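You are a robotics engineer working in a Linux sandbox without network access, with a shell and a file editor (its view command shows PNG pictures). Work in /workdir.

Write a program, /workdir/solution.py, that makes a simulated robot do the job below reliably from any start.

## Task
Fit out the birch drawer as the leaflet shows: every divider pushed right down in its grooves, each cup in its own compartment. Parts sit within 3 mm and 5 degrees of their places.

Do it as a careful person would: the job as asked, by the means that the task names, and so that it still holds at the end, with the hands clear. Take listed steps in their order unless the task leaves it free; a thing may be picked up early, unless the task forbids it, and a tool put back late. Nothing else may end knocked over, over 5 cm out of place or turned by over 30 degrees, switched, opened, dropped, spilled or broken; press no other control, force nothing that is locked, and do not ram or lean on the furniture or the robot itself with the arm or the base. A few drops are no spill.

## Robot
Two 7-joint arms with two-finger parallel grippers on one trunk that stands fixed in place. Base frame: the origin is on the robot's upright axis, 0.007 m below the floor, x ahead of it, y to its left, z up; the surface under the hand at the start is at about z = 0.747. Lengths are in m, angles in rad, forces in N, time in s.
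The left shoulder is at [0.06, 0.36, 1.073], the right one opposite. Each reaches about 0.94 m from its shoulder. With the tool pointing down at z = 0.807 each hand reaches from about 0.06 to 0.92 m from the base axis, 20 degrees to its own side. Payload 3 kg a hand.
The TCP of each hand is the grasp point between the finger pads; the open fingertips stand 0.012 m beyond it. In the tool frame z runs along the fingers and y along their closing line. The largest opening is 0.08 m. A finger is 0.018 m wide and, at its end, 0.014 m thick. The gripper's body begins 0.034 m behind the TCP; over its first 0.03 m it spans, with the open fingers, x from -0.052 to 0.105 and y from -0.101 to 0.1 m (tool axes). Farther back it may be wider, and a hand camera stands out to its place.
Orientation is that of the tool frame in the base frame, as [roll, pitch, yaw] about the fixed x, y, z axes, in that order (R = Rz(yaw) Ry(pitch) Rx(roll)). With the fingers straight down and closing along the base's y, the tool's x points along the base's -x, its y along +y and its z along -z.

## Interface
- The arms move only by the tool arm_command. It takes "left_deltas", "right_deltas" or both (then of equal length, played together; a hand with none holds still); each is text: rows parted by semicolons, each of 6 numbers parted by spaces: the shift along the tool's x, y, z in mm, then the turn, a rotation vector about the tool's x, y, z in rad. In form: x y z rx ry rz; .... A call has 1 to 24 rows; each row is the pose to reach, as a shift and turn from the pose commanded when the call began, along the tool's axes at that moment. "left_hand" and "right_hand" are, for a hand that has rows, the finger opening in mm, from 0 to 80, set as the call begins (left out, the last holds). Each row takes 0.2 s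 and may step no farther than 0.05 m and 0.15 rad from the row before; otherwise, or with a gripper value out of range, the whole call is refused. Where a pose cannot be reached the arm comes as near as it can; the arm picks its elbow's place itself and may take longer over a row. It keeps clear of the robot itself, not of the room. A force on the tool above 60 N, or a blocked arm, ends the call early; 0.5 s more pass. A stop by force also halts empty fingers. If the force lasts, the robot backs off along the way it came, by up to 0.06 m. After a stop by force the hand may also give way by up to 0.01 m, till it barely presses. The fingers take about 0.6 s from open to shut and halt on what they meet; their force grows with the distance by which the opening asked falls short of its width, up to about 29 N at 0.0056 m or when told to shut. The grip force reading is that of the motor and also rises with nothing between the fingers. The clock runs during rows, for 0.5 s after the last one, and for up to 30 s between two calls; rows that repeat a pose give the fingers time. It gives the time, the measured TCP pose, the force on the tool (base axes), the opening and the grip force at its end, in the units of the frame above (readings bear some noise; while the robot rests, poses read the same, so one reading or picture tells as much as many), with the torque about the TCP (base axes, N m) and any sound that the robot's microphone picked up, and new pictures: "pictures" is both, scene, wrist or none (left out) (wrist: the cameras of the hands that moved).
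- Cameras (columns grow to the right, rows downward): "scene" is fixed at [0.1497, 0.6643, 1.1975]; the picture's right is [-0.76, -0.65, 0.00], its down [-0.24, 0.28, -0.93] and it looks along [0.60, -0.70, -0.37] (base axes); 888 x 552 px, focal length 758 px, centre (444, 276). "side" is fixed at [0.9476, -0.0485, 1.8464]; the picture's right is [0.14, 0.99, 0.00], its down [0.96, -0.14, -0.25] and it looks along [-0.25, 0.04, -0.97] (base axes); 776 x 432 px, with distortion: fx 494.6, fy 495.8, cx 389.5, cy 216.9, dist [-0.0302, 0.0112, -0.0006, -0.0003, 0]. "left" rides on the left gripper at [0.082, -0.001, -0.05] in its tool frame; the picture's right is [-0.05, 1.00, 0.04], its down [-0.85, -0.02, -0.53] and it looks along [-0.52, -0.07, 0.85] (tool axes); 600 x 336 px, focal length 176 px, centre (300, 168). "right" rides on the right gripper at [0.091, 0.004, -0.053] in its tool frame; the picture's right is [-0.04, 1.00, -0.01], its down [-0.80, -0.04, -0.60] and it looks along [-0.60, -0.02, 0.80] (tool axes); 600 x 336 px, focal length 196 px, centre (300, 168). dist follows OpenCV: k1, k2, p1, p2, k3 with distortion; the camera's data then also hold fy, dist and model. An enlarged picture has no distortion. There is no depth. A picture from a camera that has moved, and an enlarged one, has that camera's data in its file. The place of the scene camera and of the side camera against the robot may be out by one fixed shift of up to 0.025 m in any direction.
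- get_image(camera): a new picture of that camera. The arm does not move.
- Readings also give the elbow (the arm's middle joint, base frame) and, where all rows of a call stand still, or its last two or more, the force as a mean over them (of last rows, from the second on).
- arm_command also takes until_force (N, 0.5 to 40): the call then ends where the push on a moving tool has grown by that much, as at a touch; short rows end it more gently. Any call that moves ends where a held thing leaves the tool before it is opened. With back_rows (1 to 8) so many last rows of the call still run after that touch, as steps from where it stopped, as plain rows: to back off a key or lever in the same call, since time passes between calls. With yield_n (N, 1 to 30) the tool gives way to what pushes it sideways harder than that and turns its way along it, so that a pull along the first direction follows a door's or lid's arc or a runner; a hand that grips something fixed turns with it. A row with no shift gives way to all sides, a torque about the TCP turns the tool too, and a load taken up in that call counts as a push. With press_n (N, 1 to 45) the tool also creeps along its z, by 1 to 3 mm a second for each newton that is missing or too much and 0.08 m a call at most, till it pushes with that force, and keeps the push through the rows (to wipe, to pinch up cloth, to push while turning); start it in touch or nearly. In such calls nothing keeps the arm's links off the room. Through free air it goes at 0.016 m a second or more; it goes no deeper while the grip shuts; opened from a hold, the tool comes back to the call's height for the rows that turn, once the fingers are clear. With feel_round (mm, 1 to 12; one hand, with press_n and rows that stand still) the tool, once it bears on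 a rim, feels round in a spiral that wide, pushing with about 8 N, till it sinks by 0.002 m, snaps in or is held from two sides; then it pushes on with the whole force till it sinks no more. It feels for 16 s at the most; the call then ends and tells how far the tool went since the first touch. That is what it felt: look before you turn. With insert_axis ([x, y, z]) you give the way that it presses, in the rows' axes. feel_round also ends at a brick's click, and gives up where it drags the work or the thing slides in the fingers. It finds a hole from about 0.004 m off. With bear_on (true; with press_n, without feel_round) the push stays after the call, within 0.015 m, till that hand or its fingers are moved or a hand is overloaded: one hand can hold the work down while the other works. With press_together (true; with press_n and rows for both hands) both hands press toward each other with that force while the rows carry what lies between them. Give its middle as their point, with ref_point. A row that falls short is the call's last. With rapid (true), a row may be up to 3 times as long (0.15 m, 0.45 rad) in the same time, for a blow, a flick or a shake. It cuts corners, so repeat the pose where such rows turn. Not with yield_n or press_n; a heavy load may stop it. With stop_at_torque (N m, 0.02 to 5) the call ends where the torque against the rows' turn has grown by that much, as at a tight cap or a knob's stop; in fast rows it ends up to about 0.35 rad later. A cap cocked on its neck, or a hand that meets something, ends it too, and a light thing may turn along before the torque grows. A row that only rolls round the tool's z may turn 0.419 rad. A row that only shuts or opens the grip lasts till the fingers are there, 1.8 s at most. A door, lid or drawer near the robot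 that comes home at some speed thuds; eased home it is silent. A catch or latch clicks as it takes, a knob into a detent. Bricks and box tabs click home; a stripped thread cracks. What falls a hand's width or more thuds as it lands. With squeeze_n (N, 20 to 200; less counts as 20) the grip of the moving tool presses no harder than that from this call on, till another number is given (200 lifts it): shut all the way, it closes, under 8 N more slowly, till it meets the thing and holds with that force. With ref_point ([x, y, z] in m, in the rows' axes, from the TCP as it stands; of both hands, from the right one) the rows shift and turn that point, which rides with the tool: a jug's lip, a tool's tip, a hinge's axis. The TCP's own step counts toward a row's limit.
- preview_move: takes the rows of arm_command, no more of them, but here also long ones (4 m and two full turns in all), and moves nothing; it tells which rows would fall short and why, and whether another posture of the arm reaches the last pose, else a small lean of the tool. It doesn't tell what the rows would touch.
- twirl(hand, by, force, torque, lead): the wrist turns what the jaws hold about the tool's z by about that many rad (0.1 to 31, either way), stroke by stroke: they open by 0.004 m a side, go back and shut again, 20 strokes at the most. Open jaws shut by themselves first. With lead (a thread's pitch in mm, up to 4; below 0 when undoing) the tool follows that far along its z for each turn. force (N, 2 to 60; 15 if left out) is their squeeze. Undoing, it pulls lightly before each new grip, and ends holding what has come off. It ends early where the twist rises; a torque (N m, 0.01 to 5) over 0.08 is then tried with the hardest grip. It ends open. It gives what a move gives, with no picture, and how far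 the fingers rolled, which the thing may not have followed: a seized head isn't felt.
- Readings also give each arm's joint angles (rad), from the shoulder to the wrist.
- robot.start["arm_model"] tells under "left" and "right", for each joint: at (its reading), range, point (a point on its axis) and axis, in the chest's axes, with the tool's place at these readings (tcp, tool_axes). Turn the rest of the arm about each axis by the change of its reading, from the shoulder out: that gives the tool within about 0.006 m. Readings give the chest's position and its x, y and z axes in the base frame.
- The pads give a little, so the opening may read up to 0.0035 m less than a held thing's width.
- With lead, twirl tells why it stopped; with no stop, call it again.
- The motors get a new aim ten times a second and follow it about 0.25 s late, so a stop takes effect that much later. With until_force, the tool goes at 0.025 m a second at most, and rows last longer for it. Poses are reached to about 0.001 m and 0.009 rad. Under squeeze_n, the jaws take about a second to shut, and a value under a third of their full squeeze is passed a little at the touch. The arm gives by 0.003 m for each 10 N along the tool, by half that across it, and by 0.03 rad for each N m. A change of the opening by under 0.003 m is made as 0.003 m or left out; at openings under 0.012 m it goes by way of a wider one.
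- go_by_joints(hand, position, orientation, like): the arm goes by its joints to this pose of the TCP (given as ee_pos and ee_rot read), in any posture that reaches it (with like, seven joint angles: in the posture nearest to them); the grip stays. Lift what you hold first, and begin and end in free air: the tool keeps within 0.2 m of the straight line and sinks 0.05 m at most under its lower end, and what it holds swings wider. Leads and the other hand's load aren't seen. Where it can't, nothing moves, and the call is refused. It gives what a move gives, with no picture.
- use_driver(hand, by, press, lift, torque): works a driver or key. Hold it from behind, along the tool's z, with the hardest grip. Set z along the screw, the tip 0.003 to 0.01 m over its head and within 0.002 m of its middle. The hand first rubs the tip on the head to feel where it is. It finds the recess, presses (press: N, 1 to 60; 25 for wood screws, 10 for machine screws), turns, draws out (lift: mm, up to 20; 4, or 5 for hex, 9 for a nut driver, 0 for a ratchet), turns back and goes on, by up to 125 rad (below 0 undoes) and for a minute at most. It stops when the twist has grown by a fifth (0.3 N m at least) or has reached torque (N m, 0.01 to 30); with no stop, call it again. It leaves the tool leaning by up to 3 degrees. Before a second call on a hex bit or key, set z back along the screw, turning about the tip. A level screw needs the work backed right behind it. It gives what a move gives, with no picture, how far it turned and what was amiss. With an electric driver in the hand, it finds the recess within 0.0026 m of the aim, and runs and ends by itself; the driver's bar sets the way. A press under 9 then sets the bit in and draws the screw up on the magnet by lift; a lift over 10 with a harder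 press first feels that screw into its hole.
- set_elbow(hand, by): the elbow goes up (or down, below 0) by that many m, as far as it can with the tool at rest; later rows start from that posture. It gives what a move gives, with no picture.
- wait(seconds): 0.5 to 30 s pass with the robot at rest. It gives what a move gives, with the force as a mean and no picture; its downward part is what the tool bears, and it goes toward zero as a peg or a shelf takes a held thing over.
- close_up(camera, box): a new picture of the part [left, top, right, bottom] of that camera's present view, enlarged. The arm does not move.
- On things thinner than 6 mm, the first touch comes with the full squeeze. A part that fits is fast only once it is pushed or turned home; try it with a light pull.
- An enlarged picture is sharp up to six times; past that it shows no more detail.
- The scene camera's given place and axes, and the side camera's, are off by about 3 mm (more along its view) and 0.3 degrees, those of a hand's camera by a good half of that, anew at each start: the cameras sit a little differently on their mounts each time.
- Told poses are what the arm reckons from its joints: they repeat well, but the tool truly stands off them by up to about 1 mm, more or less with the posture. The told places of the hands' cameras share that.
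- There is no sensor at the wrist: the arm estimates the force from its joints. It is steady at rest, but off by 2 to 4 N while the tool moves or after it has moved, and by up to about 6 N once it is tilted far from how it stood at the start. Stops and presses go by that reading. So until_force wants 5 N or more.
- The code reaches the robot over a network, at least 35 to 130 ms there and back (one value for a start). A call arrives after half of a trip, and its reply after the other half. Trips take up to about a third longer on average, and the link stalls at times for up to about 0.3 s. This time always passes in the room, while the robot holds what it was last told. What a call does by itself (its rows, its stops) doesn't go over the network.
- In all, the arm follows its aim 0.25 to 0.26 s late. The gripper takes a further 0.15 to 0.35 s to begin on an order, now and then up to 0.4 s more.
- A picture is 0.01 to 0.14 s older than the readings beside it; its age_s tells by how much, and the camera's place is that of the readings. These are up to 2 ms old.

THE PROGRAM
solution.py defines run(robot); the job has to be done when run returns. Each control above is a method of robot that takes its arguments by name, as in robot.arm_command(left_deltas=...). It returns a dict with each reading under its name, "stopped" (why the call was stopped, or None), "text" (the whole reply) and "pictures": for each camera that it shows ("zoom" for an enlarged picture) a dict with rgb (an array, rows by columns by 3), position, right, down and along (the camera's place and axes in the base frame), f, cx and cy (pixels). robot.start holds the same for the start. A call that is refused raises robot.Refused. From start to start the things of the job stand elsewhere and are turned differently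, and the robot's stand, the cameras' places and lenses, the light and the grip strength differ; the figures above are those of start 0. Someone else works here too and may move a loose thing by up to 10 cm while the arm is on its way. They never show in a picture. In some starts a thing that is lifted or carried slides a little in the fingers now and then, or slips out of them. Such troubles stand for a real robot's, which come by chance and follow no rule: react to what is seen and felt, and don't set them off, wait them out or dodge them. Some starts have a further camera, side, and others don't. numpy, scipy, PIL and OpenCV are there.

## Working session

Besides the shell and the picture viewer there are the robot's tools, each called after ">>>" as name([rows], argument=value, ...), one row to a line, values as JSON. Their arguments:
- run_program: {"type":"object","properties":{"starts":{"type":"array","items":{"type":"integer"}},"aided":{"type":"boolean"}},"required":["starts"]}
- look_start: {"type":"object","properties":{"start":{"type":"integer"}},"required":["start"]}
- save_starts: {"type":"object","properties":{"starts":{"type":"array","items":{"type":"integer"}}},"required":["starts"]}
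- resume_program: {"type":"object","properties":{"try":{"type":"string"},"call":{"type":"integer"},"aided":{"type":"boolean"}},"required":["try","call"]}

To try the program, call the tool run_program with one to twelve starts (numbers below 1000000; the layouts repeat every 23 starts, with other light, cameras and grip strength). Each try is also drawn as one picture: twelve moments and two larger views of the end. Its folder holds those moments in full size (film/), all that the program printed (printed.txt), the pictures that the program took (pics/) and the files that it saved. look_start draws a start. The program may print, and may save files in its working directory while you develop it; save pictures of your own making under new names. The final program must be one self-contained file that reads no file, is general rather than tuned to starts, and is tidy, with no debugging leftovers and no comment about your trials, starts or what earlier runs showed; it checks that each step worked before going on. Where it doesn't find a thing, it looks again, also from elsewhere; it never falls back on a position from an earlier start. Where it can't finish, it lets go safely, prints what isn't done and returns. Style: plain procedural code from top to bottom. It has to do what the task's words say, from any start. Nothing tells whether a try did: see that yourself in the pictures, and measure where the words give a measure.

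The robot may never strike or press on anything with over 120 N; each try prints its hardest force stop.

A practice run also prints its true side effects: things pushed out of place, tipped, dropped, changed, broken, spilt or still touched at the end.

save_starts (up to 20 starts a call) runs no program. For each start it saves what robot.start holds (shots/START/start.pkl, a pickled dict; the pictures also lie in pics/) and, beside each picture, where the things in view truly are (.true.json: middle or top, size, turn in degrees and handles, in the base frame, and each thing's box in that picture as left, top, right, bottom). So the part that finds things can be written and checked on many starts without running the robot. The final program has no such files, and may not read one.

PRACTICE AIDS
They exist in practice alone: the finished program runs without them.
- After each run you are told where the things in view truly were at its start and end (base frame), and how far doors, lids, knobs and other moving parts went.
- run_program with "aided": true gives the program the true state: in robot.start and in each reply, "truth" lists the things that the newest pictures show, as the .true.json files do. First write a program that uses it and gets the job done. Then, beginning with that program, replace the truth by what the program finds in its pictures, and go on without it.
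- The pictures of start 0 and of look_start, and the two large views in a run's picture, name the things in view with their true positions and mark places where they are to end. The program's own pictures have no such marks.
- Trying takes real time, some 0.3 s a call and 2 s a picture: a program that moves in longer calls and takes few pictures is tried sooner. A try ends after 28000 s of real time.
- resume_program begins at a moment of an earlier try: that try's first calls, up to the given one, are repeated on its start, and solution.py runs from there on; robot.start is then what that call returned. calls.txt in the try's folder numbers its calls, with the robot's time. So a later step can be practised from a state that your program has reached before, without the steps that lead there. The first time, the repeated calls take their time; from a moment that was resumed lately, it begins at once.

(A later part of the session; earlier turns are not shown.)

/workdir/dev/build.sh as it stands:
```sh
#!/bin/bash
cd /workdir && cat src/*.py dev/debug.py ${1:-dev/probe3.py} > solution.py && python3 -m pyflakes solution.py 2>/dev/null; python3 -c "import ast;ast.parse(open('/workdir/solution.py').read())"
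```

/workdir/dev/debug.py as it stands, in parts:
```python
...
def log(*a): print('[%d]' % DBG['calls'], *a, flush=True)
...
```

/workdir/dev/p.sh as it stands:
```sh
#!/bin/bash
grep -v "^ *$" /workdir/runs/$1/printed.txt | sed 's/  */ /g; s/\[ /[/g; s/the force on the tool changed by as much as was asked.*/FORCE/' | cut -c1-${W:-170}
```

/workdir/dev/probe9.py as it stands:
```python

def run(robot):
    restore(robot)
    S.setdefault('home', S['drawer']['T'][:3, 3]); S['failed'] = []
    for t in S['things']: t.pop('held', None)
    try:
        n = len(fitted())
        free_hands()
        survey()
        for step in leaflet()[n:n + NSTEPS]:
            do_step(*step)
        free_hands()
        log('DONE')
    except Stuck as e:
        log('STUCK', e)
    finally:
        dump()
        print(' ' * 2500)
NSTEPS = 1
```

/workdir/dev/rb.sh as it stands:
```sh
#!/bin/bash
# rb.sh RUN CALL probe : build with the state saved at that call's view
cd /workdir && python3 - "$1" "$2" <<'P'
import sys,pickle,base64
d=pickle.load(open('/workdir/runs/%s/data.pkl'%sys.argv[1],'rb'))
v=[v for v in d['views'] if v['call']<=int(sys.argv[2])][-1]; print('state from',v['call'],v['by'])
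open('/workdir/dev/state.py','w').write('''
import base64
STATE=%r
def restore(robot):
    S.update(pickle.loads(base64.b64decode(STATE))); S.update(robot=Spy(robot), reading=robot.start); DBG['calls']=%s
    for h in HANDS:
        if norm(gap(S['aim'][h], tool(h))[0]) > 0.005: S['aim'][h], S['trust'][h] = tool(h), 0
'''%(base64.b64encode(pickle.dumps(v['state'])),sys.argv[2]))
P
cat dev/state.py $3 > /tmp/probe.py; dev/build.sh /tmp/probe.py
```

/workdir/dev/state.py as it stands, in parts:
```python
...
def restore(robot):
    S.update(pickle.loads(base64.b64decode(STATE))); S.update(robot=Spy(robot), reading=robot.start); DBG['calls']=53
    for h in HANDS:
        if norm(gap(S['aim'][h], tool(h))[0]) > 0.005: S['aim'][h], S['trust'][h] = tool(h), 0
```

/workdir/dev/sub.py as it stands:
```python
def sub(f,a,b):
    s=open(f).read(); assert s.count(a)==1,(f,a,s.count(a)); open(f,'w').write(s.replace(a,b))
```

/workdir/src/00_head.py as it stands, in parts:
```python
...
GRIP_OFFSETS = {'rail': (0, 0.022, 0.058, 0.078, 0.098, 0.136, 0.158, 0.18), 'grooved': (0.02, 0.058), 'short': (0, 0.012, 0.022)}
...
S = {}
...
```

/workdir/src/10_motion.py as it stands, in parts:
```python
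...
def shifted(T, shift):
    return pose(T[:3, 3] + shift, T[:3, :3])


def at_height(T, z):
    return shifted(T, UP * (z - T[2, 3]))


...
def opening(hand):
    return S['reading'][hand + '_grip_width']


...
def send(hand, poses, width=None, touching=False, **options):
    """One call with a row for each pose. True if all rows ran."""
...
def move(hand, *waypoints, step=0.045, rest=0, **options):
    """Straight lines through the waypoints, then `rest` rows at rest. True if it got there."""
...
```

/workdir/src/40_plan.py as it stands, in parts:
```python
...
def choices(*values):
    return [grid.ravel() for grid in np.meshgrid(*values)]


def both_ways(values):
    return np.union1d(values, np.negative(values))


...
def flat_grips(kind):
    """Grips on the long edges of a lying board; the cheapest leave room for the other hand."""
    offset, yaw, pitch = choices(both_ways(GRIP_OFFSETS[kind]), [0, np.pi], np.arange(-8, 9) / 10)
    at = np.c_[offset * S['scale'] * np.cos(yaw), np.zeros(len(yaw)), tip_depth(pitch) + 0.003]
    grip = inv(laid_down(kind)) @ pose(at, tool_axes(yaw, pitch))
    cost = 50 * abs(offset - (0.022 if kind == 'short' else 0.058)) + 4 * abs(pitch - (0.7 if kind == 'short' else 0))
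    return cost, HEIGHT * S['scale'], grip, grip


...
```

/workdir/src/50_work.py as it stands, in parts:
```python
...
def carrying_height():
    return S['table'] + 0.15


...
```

```bash
cd /workdir && cat > dev/q.sh <<'E'
#!/bin/bash
W=${W:-200} /workdir/dev/p.sh $1 | grep -v -E "\] (found (gr|sh|cup|rail).* 0 (\[.*\]|None)$|elbow|colours|register|part|seat|A |B |D |D2|drawer|depth|follow)|REPLY None hardest" | sed 's/the commanded pose is now the measured one//g; s/ | stopped in.*//'
E
chmod +x dev/q.sh; dev/q.sh 038_start49
```

```text
[124] found rail 0.42 [536.11 -21.48 739.6 ] -91 90 [-21.11 -0.52]
[124] drag right [-0.09 0.02 0. ] 0.0 0.0
[128] REPLY stopped in row 1 (right hand): FORCE
[129] REPLY stopped in row 3 (right hand): FORCE
[200] found rail 0.49 [487.41 -2.87 740.13] -83 90 [-20.41 -3.13]
[200] rail relay left cost 9.1 span 44 [-174.06 10.86 21.76] pitch 0.30 roll 0.00
[203] relocate rail [1.31 -0.04 -0.34 0. -1.15 0.28] 0.82
[205] shut 0.0425 64.2
[206] pass [0.52 -0.08 0.94] [0.97 0.26 -0. ] [0.19 -0.69 0.7 ] [-0. 0. 0.03] pitch -0.00
rail: the other hand did not get the part; looking again.
[215] SETBACK [('long drawer rail', [0.58, -0.156, 0.883], 43.0, 46)]
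[220] REPLY stopped in row 5 (left hand): FORCE
[220] down [0.29 -0.3 -1.09 -2.24 -0. 2.11]
[253] found rail 0.43 [441.85 0.32 739.32] -90 90 [-19.85 0.68]
[253] rail relay right cost 0.2 span 44 [-56.09 8.67 21.76] pitch -0.00 roll 0.00
[257] relocate rail [-0.96 -0. -0.29 0. 1.79 -0. ] 0.97
[259] shut 0.0425 63.6
[260] pass [0.52 0. 0.94] [-0.97 0.26 0. ] [0.19 0.69 0.7 ] [0.06 0. 0.03] pitch -0.00
[273] REPLY stopped in row 5 (left hand): FORCE
[273] down [-0.39 0.4 -1.3 -0.41 2. -0.2 ]
[275] rail direct left cost 0.4 span 10 [0. 0. 33.51] pitch -0.00 roll 0.00
[277] relocate rail [-1.78 -0.35 -0. 0. 0. -1.53] 0.99
[279] shut 0.0096 64.3
[293] pushed 0 [-0.3 0.41 -0.29 0.16 -1.79 -0.87] [-2.3, 1.7, 9.1]
[298] proud [-0.12 -0.19]
[301] DONE
```

```bash
cd /workdir && python3 - <<'E'
exec(open('dev/sub.py').read())
f='src/40_plan.py'
sub(f,"offset, yaw, pitch = choices(both_ways(GRIP_OFFSETS[kind]), [0, np.pi], np.arange(-8, 9) / 10)","offset, yaw, pitch = choices(both_ways(GRIP_OFFSETS[kind][:5]), [0, np.pi], np.arange(-8, 9) / 10)")
E
for r in 036_start122 036_start124; do dev/q.sh $r | grep -B4 -A6 "left the tool" | cut -c1-220; done; dev/rb.sh 018_start78 43 dev/probe9.py
```

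```text
[246] proud [-0.3 -0.14]
[248] cross divider direct right cost 0.5 span 10 [0. 0. 33.1] pitch -0.00 roll 0.00
[251] relocate short [-0.79 -0.52 -0. 0. -0. 12.64] 0.96
[253] shut 0.0092 32.3
[255] REPLY stopped in row 3 (right hand): the held thing left the tool;  stopped in row 3 (right hand): the held thing left the tool; the commanded pose is n
cross divider: the arm could not go on; looking again.
[256] SETBACK []
[287] cross divider direct right cost 0.5 span 10 [0. 0. 33.1] pitch -0.00 roll 0.00
[291] relocate short [-1.35 -0.64 -0. 0. -0. 3.96] 0.96
[293] shut 0.0095 31.8
[304] pushed 0 [-0.56 -0.53 -0.23 3.97 4.85 -1.18] [-0.6, -0.2, 6.4]
[123] proud [0.44 -0.38]
[125] grooved divider direct left cost 1.1 span 10 [20.85 0. 36.9 ] pitch -0.00 roll 0.00
[127] relocate grooved [-0.47 -0.26 -0. 0. -0. -0.56] 0.91
[129] shut 0.0103 61.1
[131] REPLY stopped in row 3 (left hand): the held thing left the tool;  stopped in row 3 (left hand): the held thing left the tool; the commanded pose is now
grooved divider: the arm could not go on; looking again.
[132] SETBACK [('birch drawer', [0.663, -0.053, 0.777], -90.0, 0), ('grooved divider', [0.646, 0.306, 0.775], 142.0, 0)]
[163] grooved divider direct left cost 1.1 span 10 [20.85 0. 36.9 ] pitch -0.00 roll 0.00
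[165] relocate grooved [-0.09 0.09 0. 0. -0. 1.14] 0.89
[167] shut 0.0103 60.8
[179] pushed 0 [-1.14 0.25 -0.34 0.72 0.87 -4.42] [-1.2, 2.9, 8.5]
state from 39 take
```

>>> resume_program(try="018_start78", call=43, aided=true)

```text
start 78: the program ran to its end; ended at 2386 s after 1234 calls; force stops 0; side effects: none; picture: runs/039_start78/film.png
truly, at the start (base frame, m): birch drawer middle [0.666, -0.055, 0.777], turned -90.0 degrees; long drawer rail middle [0.878, -0.012, 0.775], turned 94.0 degrees; grooved divider middle [0.679, 0.34, 0.775], turned 142.0 degrees; grooved divider middle [0.65, 0.303, 0.775], turned 142.0 degrees; grooved divider middle [0.621, 0.267, 0.775], turned 142.0 degrees; grooved divider middle [0.592, 0.23, 0.775], turned 142.0 degrees; short divider middle [0.58, -0.34, 0.775], turned -90.0 degrees; short divider middle [0.624, -0.34, 0.775], turned -90.0 degrees; short divider middle [0.668, -0.339, 0.775], turned -90.0 degrees; short divider middle [0.711, -0.339, 0.775], turned -90.0 degrees; short divider middle [0.756, -0.347, 0.775], turned -90.0 degrees; short divider middle [0.798, -0.338, 0.775], turned -90.0 degrees; short divider middle [0.842, -0.338, 0.775], turned -90.0 degrees; white organizer cup middle [0.745, -0.435, 0.778], turned -93.0 degrees; blue organizer cup middle [0.637, -0.476, 0.778], turned -40.0 degrees; red organizer cup middle [0.955, -0.438, 0.778], turned -64.0 degrees
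truly, at the end (base frame, m): birch drawer middle [0.534, -0.071, 0.777], turned -90.0 degrees; long drawer rail middle [0.752, -0.044, 0.751], turned 87.0 degrees; grooved divider middle [0.679, 0.34, 0.775], turned 142.0 degrees; grooved divider middle [0.65, 0.303, 0.775], turned 142.0 degrees; grooved divider middle [0.621, 0.267, 0.775], turned 142.0 degrees; grooved divider middle [0.592, 0.23, 0.775], turned 142.0 degrees; short divider middle [0.58, -0.34, 0.775], turned -90.0 degrees; short divider middle [0.624, -0.34, 0.775], turned -90.0 degrees; short divider middle [0.668, -0.339, 0.775], turned -90.0 degrees; short divider middle [0.711, -0.339, 0.775], turned -90.0 degrees; short divider middle [0.756, -0.347, 0.775], turned -90.0 degrees; short divider middle [0.798, -0.338, 0.775], turned -90.0 degrees; short divider middle [0.842, -0.338, 0.775], turned -90.0 degrees; white organizer cup middle [0.745, -0.435, 0.778], turned -93.0 degrees; blue organizer cup middle [0.637, -0.476, 0.778], turned -40.0 degrees; red organizer cup middle [0.955, -0.438, 0.778], turned -64.0 degrees
```

```bash
cd /workdir && dev/q.sh 039_start78; dev/rb.sh 019_start97 321 dev/probe9.py
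```

```text
[115] found rail 0.54 [818.52 -3.07 748.86] 93 68 [21.48 1.07]
[115] pull 0.08
[132] pull 0.05672363187590434
[142] untwist right [-0.06 -0.07 0.77 2.56 0.09 0.63 -0.93] [0.67 -0.05 0.03 2.56 0.01 0.63 -0.87] [0.3 -0.25 -0.31 0.26 -0.88 1.07]
[149] drag right [-0.09 -0.02 0. ] 3.4033920413889427 0.4
[154] REPLY stopped in row 1 (right hand): FORCE
[189] found rail 0.53 [819.2 -2.92 748.63] 93 68 [20.8 0.92]
[230] drag right [-0.09 -0.02 0. ] 3.4033920413889427 0.4
[271] found rail 0.23 [821.67 -2.66 746.34] 93 68 [18.33 0.66]
[275] untwist left [0.3 0.02 0.6 2.29 0.29 1.06 0.73] [0.3 0.02 0.6 2.29 0.29 1.06 0.73] [-0.31 0.54 -0.07 -1.12 -0.8 -0.45]
[313] drag right [-0.09 -0.02 0. ] 3.4033920413889427 0.4
[357] untwist left [0.29 0.02 0.61 2.29 0.29 1.07 0.73] [0.29 0.02 0.61 2.29 0.29 1.07 0.73] [0.35 0.03 -0.52 -0.9 -0. 1.2 ]
[396] found rail 0.57 [857.39 -3.64 749.31] -89 89 [-17.39 1.64]
[396] found cup 0.25 [853.53 -83.39 792.66] -105 112 [-108.53 -351.61]
rail: there is no way to take it; looking again.
[397] SETBACK [('birch drawer', [0.534, -0.071, 0.777], -90.0, 0), ('long drawer rail', [0.834, -0.004, 0.751], 91.0, 90)]
[427] found rail 0.58 [857.19 -3.65 749.3 ] -89 89 [-17.19 1.65]
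[431] untwist left [0.27 0.02 0.63 2.29 0.3 1.06 0.73] [0.27 0.02 0.63 2.29 0.3 1.06 0.73] [-0.24 0.03 -0.13 2.24 3.6 -2.71]
[469] drag right [-0.09 -0.02 0. ] 3.141592653589793 0.4
[475] REPLY stopped in row 1 (right hand): FORCE
[513] untwist left [0.28 0.02 0.63 2.29 0.29 1.06 0.73] [0.28 0.02 0.63 2.29 0.29 1.06 0.73] [-0.31 0.04 0.1 -0.75 -0. 1.2 ]
[552] found rail 0.56 [740.05 -24.14 750.39] 87 91 [23.95 -1.86]
[552] found cup 0.41 [258.82 233.35 810.18] -94 77 [378.18 -709.35]
[552] drag right [0.03 0.01 0. ] 3.141592653589793 0.3
[558] REPLY stopped in row 1 (right hand): FORCE
[596] untwist left [0.28 0.02 0.63 2.29 0.29 1.06 0.74] [0.28 0.02 0.63 2.29 0.29 1.06 0.73] [0.01 0.1 -0.21 0.58 -0. -0.31]
[635] found rail 0.58 [806.02 -15.48 749.32] -93 89 [-23.02 1.48]
[635] found cup 0.38 [258.03 269.37 805.74] -94 77 [378.97 -745.37]
[635] drag right [-0.02 -0.02 0. ] 3.141592653589793 0.2
[641] REPLY stopped in row 1 (right hand): FORCE
[679] untwist left [0.28 0.02 0.62 2.29 0.29 1.07 0.73] [0.28 0.02 0.62 2.29 0.29 1.06 0.73] [-0.62 -0.17 -0.1 0.85 1.6 1.2 ]
[718] found rail 0.56 [788.28 -31.58 749.28] -93 89 [-23.28 0.58]
[718] found cup 0.44 [260.41 296.8 815.34] -106 77 [376.59 -772.8 ]
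[718] drag right [-0.01 0.03 0. ] 3.141592653589793 0.1
[724] REPLY stopped in row 1 (right hand): FORCE
[762] untwist left [0.28 0.02 0.62 2.29 0.29 1.06 0.73] [0.28 0.02 0.62 2.29 0.29 1.06 0.73] [0.4 0.08 -0.33 0.58 -0.8 -0.31]
[801] found rail 0.56 [775.8 -7.09 749.17] -92 89 [-22.8 1.09]
[801] found cup 0.16 [205.29 307.54 795.11] 75 84 [431.71 -783.54]
[801] drag left [-0. -0.03 0. ] 0.0 -0.1
[804] REPLY stopped in row 1 (left hand): FORCE
[875] found rail 0.56 [728.05 -32.24 750.2 ] 87 91 [22.95 -0.76]
[875] found cup 0.38 [241.12 389.7 840.76] 28 124 [395.88 -865.7 ]
[875] drag right [0.03 0.01 0. ] 3.141592653589793 0.2
[881] REPLY stopped in row 1 (right hand): FORCE
[956] found rail 0.56 [798.16 -20.47 749.33] -94 89 [-23.16 1.47]
[956] found cup 0.17 [205.6 308.14 792.59] 45 85 [431.4 -784.14]
[956] drag right [-0.02 -0.03 0. ] 3.141592653589793 0.2
[962] REPLY stopped in row 1 (right hand): FORCE
[1036] found rail 0.54 [782.37 -46.32 749.11] -93 89 [-23.37 1.32]
[1036] drag right [0.02 0.02 0. ] 3.141592653589793 0.2
[1042] REPLY stopped in row 1 (right hand): FORCE
[1043] REPLY stopped in row 1 (right hand): FORCE
[1076] found rail 0.54 [787.01 -41.3 749.1 ] -93 89 [-23.01 1.3 ]
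[1117] found cup 0.42 [258.34 282.04 806.83] -90 77 [378.66 -758.04]
[1117] drag right [0.02 0.03 0. ] 3.141592653589793 0.2
[1123] REPLY stopped in row 1 (right hand): FORCE
[1197] found rail 0.58 [749.38 -23.14 750.07] 87 91 [23.62 -0.86]
[1197] drag right [-0.02 -0.02 0. ] 2.6179938779914944 0.0
[1202] REPLY stopped in row 1 (right hand): FORCE
[1239] untwist left [0.28 0.02 0.62 2.29 0.29 1.06 0.73] [0.28 0.02 0.62 2.29 0.29 1.06 0.73] [-0.34 -0.27 0.2 0.63 -0.8 -0.45]
[1277] found rail 0.54 [728.12 -43.09 750.09] 87 91 [23.88 -0.91]
[1277] STUCK the rail could not be fitted
state from 317 take
```

>>> resume_program(try="019_start97", call=321, aided=true)

```text
start 97: the program ran to its end; ended at 862 s after 108 calls; force stops 0; side effects: none; picture: runs/040_start97/film.png
truly, at the start (base frame, m): birch drawer middle [0.7, -0.107, 0.773], turned -95.0 degrees; long drawer rail middle [0.871, -0.131, 0.771], turned 88.0 degrees; grooved divider middle [0.792, 0.325, 0.771], turned 156.0 degrees; grooved divider middle [0.782, 0.284, 0.771], turned 156.0 degrees; grooved divider middle [0.764, 0.245, 0.771], turned 156.0 degrees; grooved divider middle [0.747, 0.207, 0.771], turned 156.0 degrees; short divider middle [0.578, -0.351, 0.771], turned -95.0 degrees; short divider middle [0.617, -0.355, 0.771], turned -95.0 degrees; short divider middle [0.657, -0.369, 0.771], turned -95.0 degrees; short divider middle [0.696, -0.362, 0.771], turned -95.0 degrees; short divider middle [0.735, -0.366, 0.771], turned -95.0 degrees; short divider middle [0.774, -0.369, 0.771], turned -95.0 degrees; short divider middle [0.813, -0.373, 0.771], turned -95.0 degrees; white organizer cup middle [0.568, -0.466, 0.773], turned -83.0 degrees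; blue organizer cup middle [0.85, -0.571, 0.773], turned -155.0 degrees; red organizer cup middle [0.741, -0.49, 0.773], turned -115.0 degrees
truly, at the end (base frame, m): birch drawer middle [0.7, -0.104, 0.773], turned -95.0 degrees; long drawer rail middle [0.744, -0.108, 0.771], turned 85.0 degrees; grooved divider middle [0.654, -0.21, 0.771], turned 175.0 degrees; grooved divider middle [0.66, -0.137, 0.771], turned 175.0 degrees; grooved divider middle [0.668, -0.064, 0.771], turned 175.0 degrees; grooved divider middle [0.674, 0.009, 0.771], turned 175.0 degrees; short divider middle [0.791, -0.003, 0.771], turned 174.0 degrees; short divider middle [0.784, -0.075, 0.771], turned 174.0 degrees; short divider middle [0.777, -0.148, 0.771], turned 174.0 degrees; short divider middle [0.678, 0.045, 0.771], turned -95.0 degrees; short divider middle [0.708, -0.031, 0.771], turned -95.0 degrees; short divider middle [0.62, -0.169, 0.771], turned -95.0 degrees; short divider middle [0.65, -0.246, 0.771], turned -96.0 degrees; white organizer cup middle [0.793, 0.034, 0.779], turned 68.0 degrees; blue organizer cup middle [0.85, -0.571, 0.773], turned -155.0 degrees; red organizer cup middle [0.741, -0.49, 0.773], turned -115.0 degrees
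```

```bash
cd /workdir && dev/q.sh 040_start97
```

```text
[392] found cup 0.41 [480.43 -375.22 769.97] -91 89 [-28.43 0.22]
[392] white cup relay right cost 9.4 span 54 [1.4 2.42 41.12] pitch 1.20 roll 0.00
[395] relocate cup [0.44 -1.18 -0.73 -19.29 -15.25 -0.01] 0.96
[397] shut 0.0524 34.1
[401] untwist right [-1. -0.3 1.29 2.91 0.92 0.07 -0.56] [-0.78 -0.24 0.87 2.98 0.1 -0. 0.04] [0.46 -0.65 0. 3.73 1.86 1.72]
[407] down [-0.25 0. 0.21 6.91 4. 0.63]
[409] white cup direct left cost 0.7 span 4 [12.85 22.25 56.27] pitch 0.00 roll 0.00
[413] relocate cup [-0.73 -0.17 0. -0. -0. 0. ] 0.91
[415] shut 0.0042 34.3
[423] cup [-0.37 -0.58 -1.49 2.79 -2.48 -1.5 ]
[426] relocate cup [0.3 0.43 0. -0. -0. 0. ] 0.95
[426] cup off [-0.6 0.22]
[429] DONE
```

```bash
cd /workdir && for r in runs/*; do grep -q "left the tool" $r/printed.txt 2>/dev/null && { echo $r; W=130 dev/p.sh $(basename $r) | grep -E "relay|direct|left the tool|shut" | grep -B2 "left the tool"; }; done 2>/dev/null; echo; grep -h "rail relay" runs/01[2-9]_*/printed.txt runs/03[5-6]*/printed.txt | sed 's/  */ /g' | cut -c1-100 | sort | uniq | head -30
```

```text
runs/012_start23
[45] rail direct left cost 0.4 [0. 0. 31.58] pitch -0.00 roll 0.00
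[49] shut 0.0091 [0. 0.8 -0.6] 32.8
[51] REPLY stopped in row 4 (left hand): the held thing left the tool; the commanded pose is now the measured one stopped in row 4
runs/016_start49
[47] rail direct left cost 0.4 [0. 0. 33.51] pitch -0.00 roll 0.00
[51] shut 0.0096 64.1
[53] REPLY stopped in row 8 (left hand): the held thing left the tool; the commanded pose is now the measured one heard: thud | st
runs/018_start74
[48] rail direct right cost 0.4 [-0. 0. 32.17] pitch -0.00 roll 0.00
[52] shut 0.0093 53.1
[54] REPLY stopped in row 5 (right hand): the held thing left the tool; the commanded pose is now the measured one heard: thud | s
runs/018_start78
[37] rail relay left cost 11.8 [163.9 0. 36.68] pitch -0.40 roll 0.10
[41] shut 0.0104 44.5
[43] REPLY stopped in row 4 (left hand): the held thing left the tool; the commanded pose is now the measured one stopped in row 4
runs/019_start92
[93] grooved divider direct left cost 1.0 [-18.52 0. 31.68] pitch -0.00 roll 0.00
[97] shut 0.0092 43.9
[98] REPLY stopped in row 1 (left hand): the held thing left the tool; the commanded pose is now the measured one stopped in row 1
runs/019_start97
[315] white cup relay right cost 0.0 [6.65 24.82 56.27] pitch 0.00 roll 0.00
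[319] shut 0.0042 34.4
[321] REPLY stopped in row 6 (right hand): the held thing left the tool; the commanded pose is now the measured one stopped in row
runs/036_start122
[248] cross divider direct right cost 0.5 span 10 [0. 0. 33.1] pitch -0.00 roll 0.00
[253] shut 0.0092 32.3
[255] REPLY stopped in row 3 (right hand): the held thing left the tool; the commanded pose is now the measured one stopped in row
runs/036_start123
[37] rail relay right cost 10.1 span 11 [-145.01 0. 42.98] pitch -0.30 roll 0.05
[43] shut 0.0102 56.9
[45] REPLY stopped in row 14 (right hand): the held thing left the tool; the commanded pose is now the measured one heard: thud | 
runs/036_start124
[125] grooved divider direct left cost 1.1 span 10 [20.85 0. 36.9 ] pitch -0.00 roll 0.00
[129] shut 0.0103 61.1
[131] REPLY stopped in row 3 (left hand): the held thing left the tool; the commanded pose is now the measured one stopped in row 

[117] rail relay left cost 0.3 span 48 [-23.46 8.17 23.99] pitch -0.00 roll 0.00
[205] rail relay left cost 13.2 span 11 [-104.49 0. 37.98] pitch 0.10 roll 0.40
[34] rail relay left cost 6.6 [58.35 0. 40.27] pitch -0.40 roll 0.05
[34] rail relay left cost 7.7 [55.95 0. 38.41] pitch -0.10 roll 0.20
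[34] rail relay left cost 8.0 [72.07 0. 36.58] pitch -0.30 roll 0.10
[34] rail relay right cost 10.5 [-98.23 0. 35.1 ] pitch -0.10 roll 0.30
[34] rail relay right cost 15.0 [-194.22 0. 43.55] pitch -0.20 roll 0.25
[37] rail relay left cost 11.1 [159.14 0. 35.32] pitch -0.40 roll 0.05
[37] rail relay left cost 11.1 [159.42 0. 35.4 ] pitch -0.40 roll 0.05
[37] rail relay left cost 11.1 span 10 [159.11 0. 35.32] pitch -0.40 roll 0.05
[37] rail relay left cost 11.8 [163.9 0. 36.68] pitch -0.40 roll 0.10
[37] rail relay left cost 11.8 span 10 [164.69 0. 36.9 ] pitch -0.40 roll 0.10
[37] rail relay left cost 12.9 [158.26 0. 35.07] pitch -0.30 roll 0.20
[37] rail relay left cost 6.2 [78.45 0. 35.26] pitch -0.40 roll 0.00
[37] rail relay left cost 6.2 [78.47 0. 35.27] pitch -0.40 roll 0.00
[37] rail relay left cost 6.9 span 10 [58.33 0. 40.26] pitch -0.30 roll 0.10
[37] rail relay left cost 7.4 span 9 [53.66 0. 36.63] pitch -0.40 roll 0.10
[37] rail relay left cost 7.6 [56.09 0. 38.51] pitch -0.10 roll 0.20
[37] rail relay left cost 7.6 [56.13 0. 38.55] pitch -0.10 roll 0.20
[37] rail relay left cost 7.6 span 10 [56.02 0. 38.46] pitch -0.10 roll 0.20
[37] rail relay left cost 8.0 [72.08 0. 36.58] pitch -0.50 roll 0.05
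[37] rail relay left cost 8.0 [72.24 0. 36.68] pitch -0.50 roll 0.05
[37] rail relay right cost 10.1 [-144.96 0. 42.96] pitch -0.30 roll 0.05
[37] rail relay right cost 10.1 span 11 [-145.01 0. 42.98] pitch -0.30 roll 0.05
[37] rail relay right cost 10.9 [-151.84 0. 33.25] pitch -0.20 roll 0.10
[37] rail relay right cost 10.9 span 10 [-151.33 0. 33.1 ] pitch -0.20 roll 0.10
[37] rail relay right cost 11.5 [-94.16 0. 42.24] pitch -0.20 roll 0.20
[37] rail relay right cost 12.3 span 10 [-158.12 0. 40.03] pitch -0.00 roll 0.20
[37] rail relay right cost 5.3 [-0. 0. 37.17] pitch -0.20 roll 0.20
[37] rail relay right cost 5.3 [-0. 0. 37.2] pitch -0.20 roll 0.20
```

```bash
cd /workdir && for r in runs/019_* runs/03[5-6]_*; do W=110 dev/p.sh $(basename $r) | grep -E "rail relay|\] down|shut|\] pull" | grep -A2 -m1 "rail relay" | cut -d']' -f2- | tr '\n' ' '; echo " $(basename $r)"; done 2>/dev/null | grep relay | sed 's/rail relay//'
cat > dev/probe11.py <<'E'

def run(robot):
    restore(robot)
    def show():
        r = S['robot'].get_image(camera='scene'); log([(t['centre'], t['yaw'], t['tilt']) for t in r['truth'] if 'rail' in t['name']], opening('right'), np.array(S['reading']['right_torque']))
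    show()
    move('right', at_height(S['aim']['right'], carrying_height())); show()
    move('right', shifted(S['aim']['right'], [-0.2, 0, 0])); show()
    move('right', shifted(S['aim']['right'], [-0.2, 0, 0])); show()
    send('right', [S['aim']['right']] * 10); show()
    print(' ' * 2500)
E
dev/rb.sh 036_start123 44 dev/probe11.py
```

```text
  right cost 9.9 [-168.52 0. 38. ] pitch -0.30 roll 0.00  shut 0.0106 32.8  down [-0.16 -0. -0.13 -1.13 -2. -1.72]  019_start100
  left cost 11.1 [159.14 0. 35.32] pitch -0.40 roll 0.05  shut 0.0099 32.9  down [0.13 0.2 0.4 1.11 -3. 1.65]  019_start102
  right cost 13.1 [-168.39 0. 37.96] pitch -0.70 roll 0.10  shut 0.0104 57.5  019_start103
  left cost 6.2 [78.47 0. 35.27] pitch -0.40 roll 0.00  shut 0.0101 38.7  down [0.39 -1. -1.2 -0.13 11. 3.51]  019_start75
  left cost 8.0 [72.24 0. 36.68] pitch -0.50 roll 0.05  shut 0.0088 44.2  down [-0.04 0.1 -0.2 -0.73 1. 1.58]  019_start92
  right cost 8.2 [-0. 0. 38.49] pitch -0.30 roll 0.40  shut 0.0105 63.8  down [-0.26 0.2 0.17 0.06 2. 2.11]  019_start93
  left cost 12.9 [158.26 0. 35.07] pitch -0.30 roll 0.20  shut 0.0099 64.2  down [-0.12 -0.3 -0.18 1.53 -2. -0.19]  019_start94
  left cost 7.6 [56.13 0. 38.55] pitch -0.10 roll 0.20  shut 0.0092 39.9  down [-0.22 0.7 -0.86 -1.12 2. 4.77]  019_start95
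  right cost 5.3 [-0. 0. 37.2] pitch -0.20 roll 0.20  shut 0.0093 34.3  down [0.02 -0.4 0.59 -0.16 1. 2.16]  019_start97
  right cost 11.5 [-94.16 0. 42.24] pitch -0.20 roll 0.20  shut 0.009 46.0  down [-0.71 -0.17 -5.2 0.04 3. 3.14]  019_start99
  left cost 7.4 span 9 [53.66 0. 36.63] pitch -0.40 roll 0.10  shut 0.009 62.5  down [-0.3 0.2 0.22 -0.67 -2. -0.19]  035_start115
  right cost 7.8 span 11 [-23.7 0. 38.48] pitch -0.00 roll 0.40  shut 0.0108 52.8  down [0.4 0.09 0.74 1.59 -2. -1.79]  035_start116
  right cost 12.3 span 10 [-158.12 0. 40.03] pitch -0.00 roll 0.20  shut 0.0095 53.6  down [-0.12 -0.61 -0.56 -1.59 2. 0.21]  036_start117
  left cost 7.6 span 10 [56.02 0. 38.46] pitch -0.10 roll 0.20  shut 0.009 48.4  down [-0.19 0.3 -0.7 3.76 8. 1.77]  036_start118
  right cost 5.3 span 9 [-0. 0. 37.27] pitch -0.20 roll 0.20  shut 0.009 51.9  down [-0.12 0.3 -0.07 -1.95 1. -1.76]  036_start120
  left cost 6.9 span 10 [58.33 0. 40.26] pitch -0.30 roll 0.10  shut 0.0095 65.4  down [-0.11 0.19 -0.92 0.24 3. -1.15]  036_start121
  right cost 10.9 span 10 [-151.33 0. 33.1 ] pitch -0.20 roll 0.10  shut 0.0095 32.3  down [0.81 -0.43 -0.88 -1.54 3. -4.7 ]  036_start122
  right cost 10.1 span 11 [-145.01 0. 42.98] pitch -0.30 roll 0.05  shut 0.0102 56.9  rail relay left cost 0.3 span 48 [-23.46 8.17 23.99] pitch -0.00 roll 0.00  036_start123
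  left cost 11.8 span 10 [164.69 0. 36.9 ] pitch -0.40 roll 0.10  shut 0.0103 61.1  down [0.12 0.13 0.01 -1.67 -2. -0.19]  036_start124
  left cost 11.1 span 10 [159.11 0. 35.32] pitch -0.40 roll 0.05  shut 0.0099 47.3  down [0.04 0.06 0.13 -0.89 -0. 1.65]  036_start125
  right cost 13.7 span 11 [-192.08 0. 38.02] pitch -0.40 roll 0.15  shut 0.0106 39.9  down [0.13 0.75 -0.26 2.45 -2. 2.03]  036_start126
state from 41 take
```

>>> resume_program(try="036_start123", call=44, aided=true)

```text
start 123: the program ran to its end; ended at 108 s after 9 calls; force stops 0; side effects: none; picture: runs/041_start123/film.png
truly, at the start (base frame, m): birch drawer middle [0.666, -0.002, 0.774], turned -98.0 degrees; long drawer rail middle [0.887, -0.006, 0.772], turned 79.0 degrees; grooved divider middle [0.833, 0.423, 0.772], turned 163.0 degrees; grooved divider middle [0.818, 0.377, 0.772], turned 163.0 degrees; grooved divider middle [0.804, 0.331, 0.772], turned 163.0 degrees; grooved divider middle [0.79, 0.286, 0.772], turned 163.0 degrees; short divider middle [0.568, -0.271, 0.772], turned -99.0 degrees; short divider middle [0.612, -0.277, 0.772], turned -99.0 degrees; short divider middle [0.657, -0.284, 0.772], turned -99.0 degrees; short divider middle [0.699, -0.298, 0.772], turned -99.0 degrees; short divider middle [0.745, -0.297, 0.772], turned -99.0 degrees; short divider middle [0.788, -0.314, 0.772], turned -97.0 degrees; short divider middle [0.834, -0.314, 0.772], turned -97.0 degrees; white organizer cup middle [0.942, -0.386, 0.774], turned -118.0 degrees; blue organizer cup middle [0.732, -0.391, 0.774], turned -128.0 degrees; red organizer cup middle [0.567, -0.411, 0.774], turned 6.0 degrees
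truly, at the end (base frame, m): birch drawer middle [0.666, -0.002, 0.774], turned -98.0 degrees; long drawer rail middle [0.49, -0.008, 0.765], turned 80.0 degrees; grooved divider middle [0.833, 0.423, 0.772], turned 163.0 degrees; grooved divider middle [0.818, 0.377, 0.772], turned 163.0 degrees; grooved divider middle [0.804, 0.331, 0.772], turned 163.0 degrees; grooved divider middle [0.79, 0.286, 0.772], turned 163.0 degrees; short divider middle [0.568, -0.271, 0.772], turned -99.0 degrees; short divider middle [0.612, -0.277, 0.772], turned -99.0 degrees; short divider middle [0.657, -0.284, 0.772], turned -99.0 degrees; short divider middle [0.699, -0.298, 0.772], turned -99.0 degrees; short divider middle [0.745, -0.297, 0.772], turned -99.0 degrees; short divider middle [0.788, -0.314, 0.772], turned -97.0 degrees; short divider middle [0.834, -0.314, 0.772], turned -97.0 degrees; white organizer cup middle [0.942, -0.386, 0.774], turned -118.0 degrees; blue organizer cup middle [0.732, -0.391, 0.774], turned -128.0 degrees; red organizer cup middle [0.567, -0.411, 0.774], turned 6.0 degrees
```

```bash
cd /workdir && dev/q.sh 041_start123
```

```text
[45] [([0.887, -0.007, 0.796], 80.0, 2)] 0.0102 [-0.07 -0.13 0.02]
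[47] [([0.887, -0.007, 0.872], 80.0, 2)] 0.0102 [-0.14 -0.04 0.05]
[49] [([0.688, -0.006, 0.872], 80.0, 2)] 0.0102 [-0.05 0.12 0.09]
[50] REPLY None heard: thud
[51] [([0.49, -0.005, 0.783], 80.0, 5)] 0.0106 [0.14 0.02 0.14]
[52] REPLY stopped in row 1 (right hand): the held thing left the tool;  stopped in row 1 (right hand): the held thing left the tool; the commanded pose is no
[53] [([0.49, -0.008, 0.765], 80.0, 0)] 0.0 [0.11 0.08 0.13]
```

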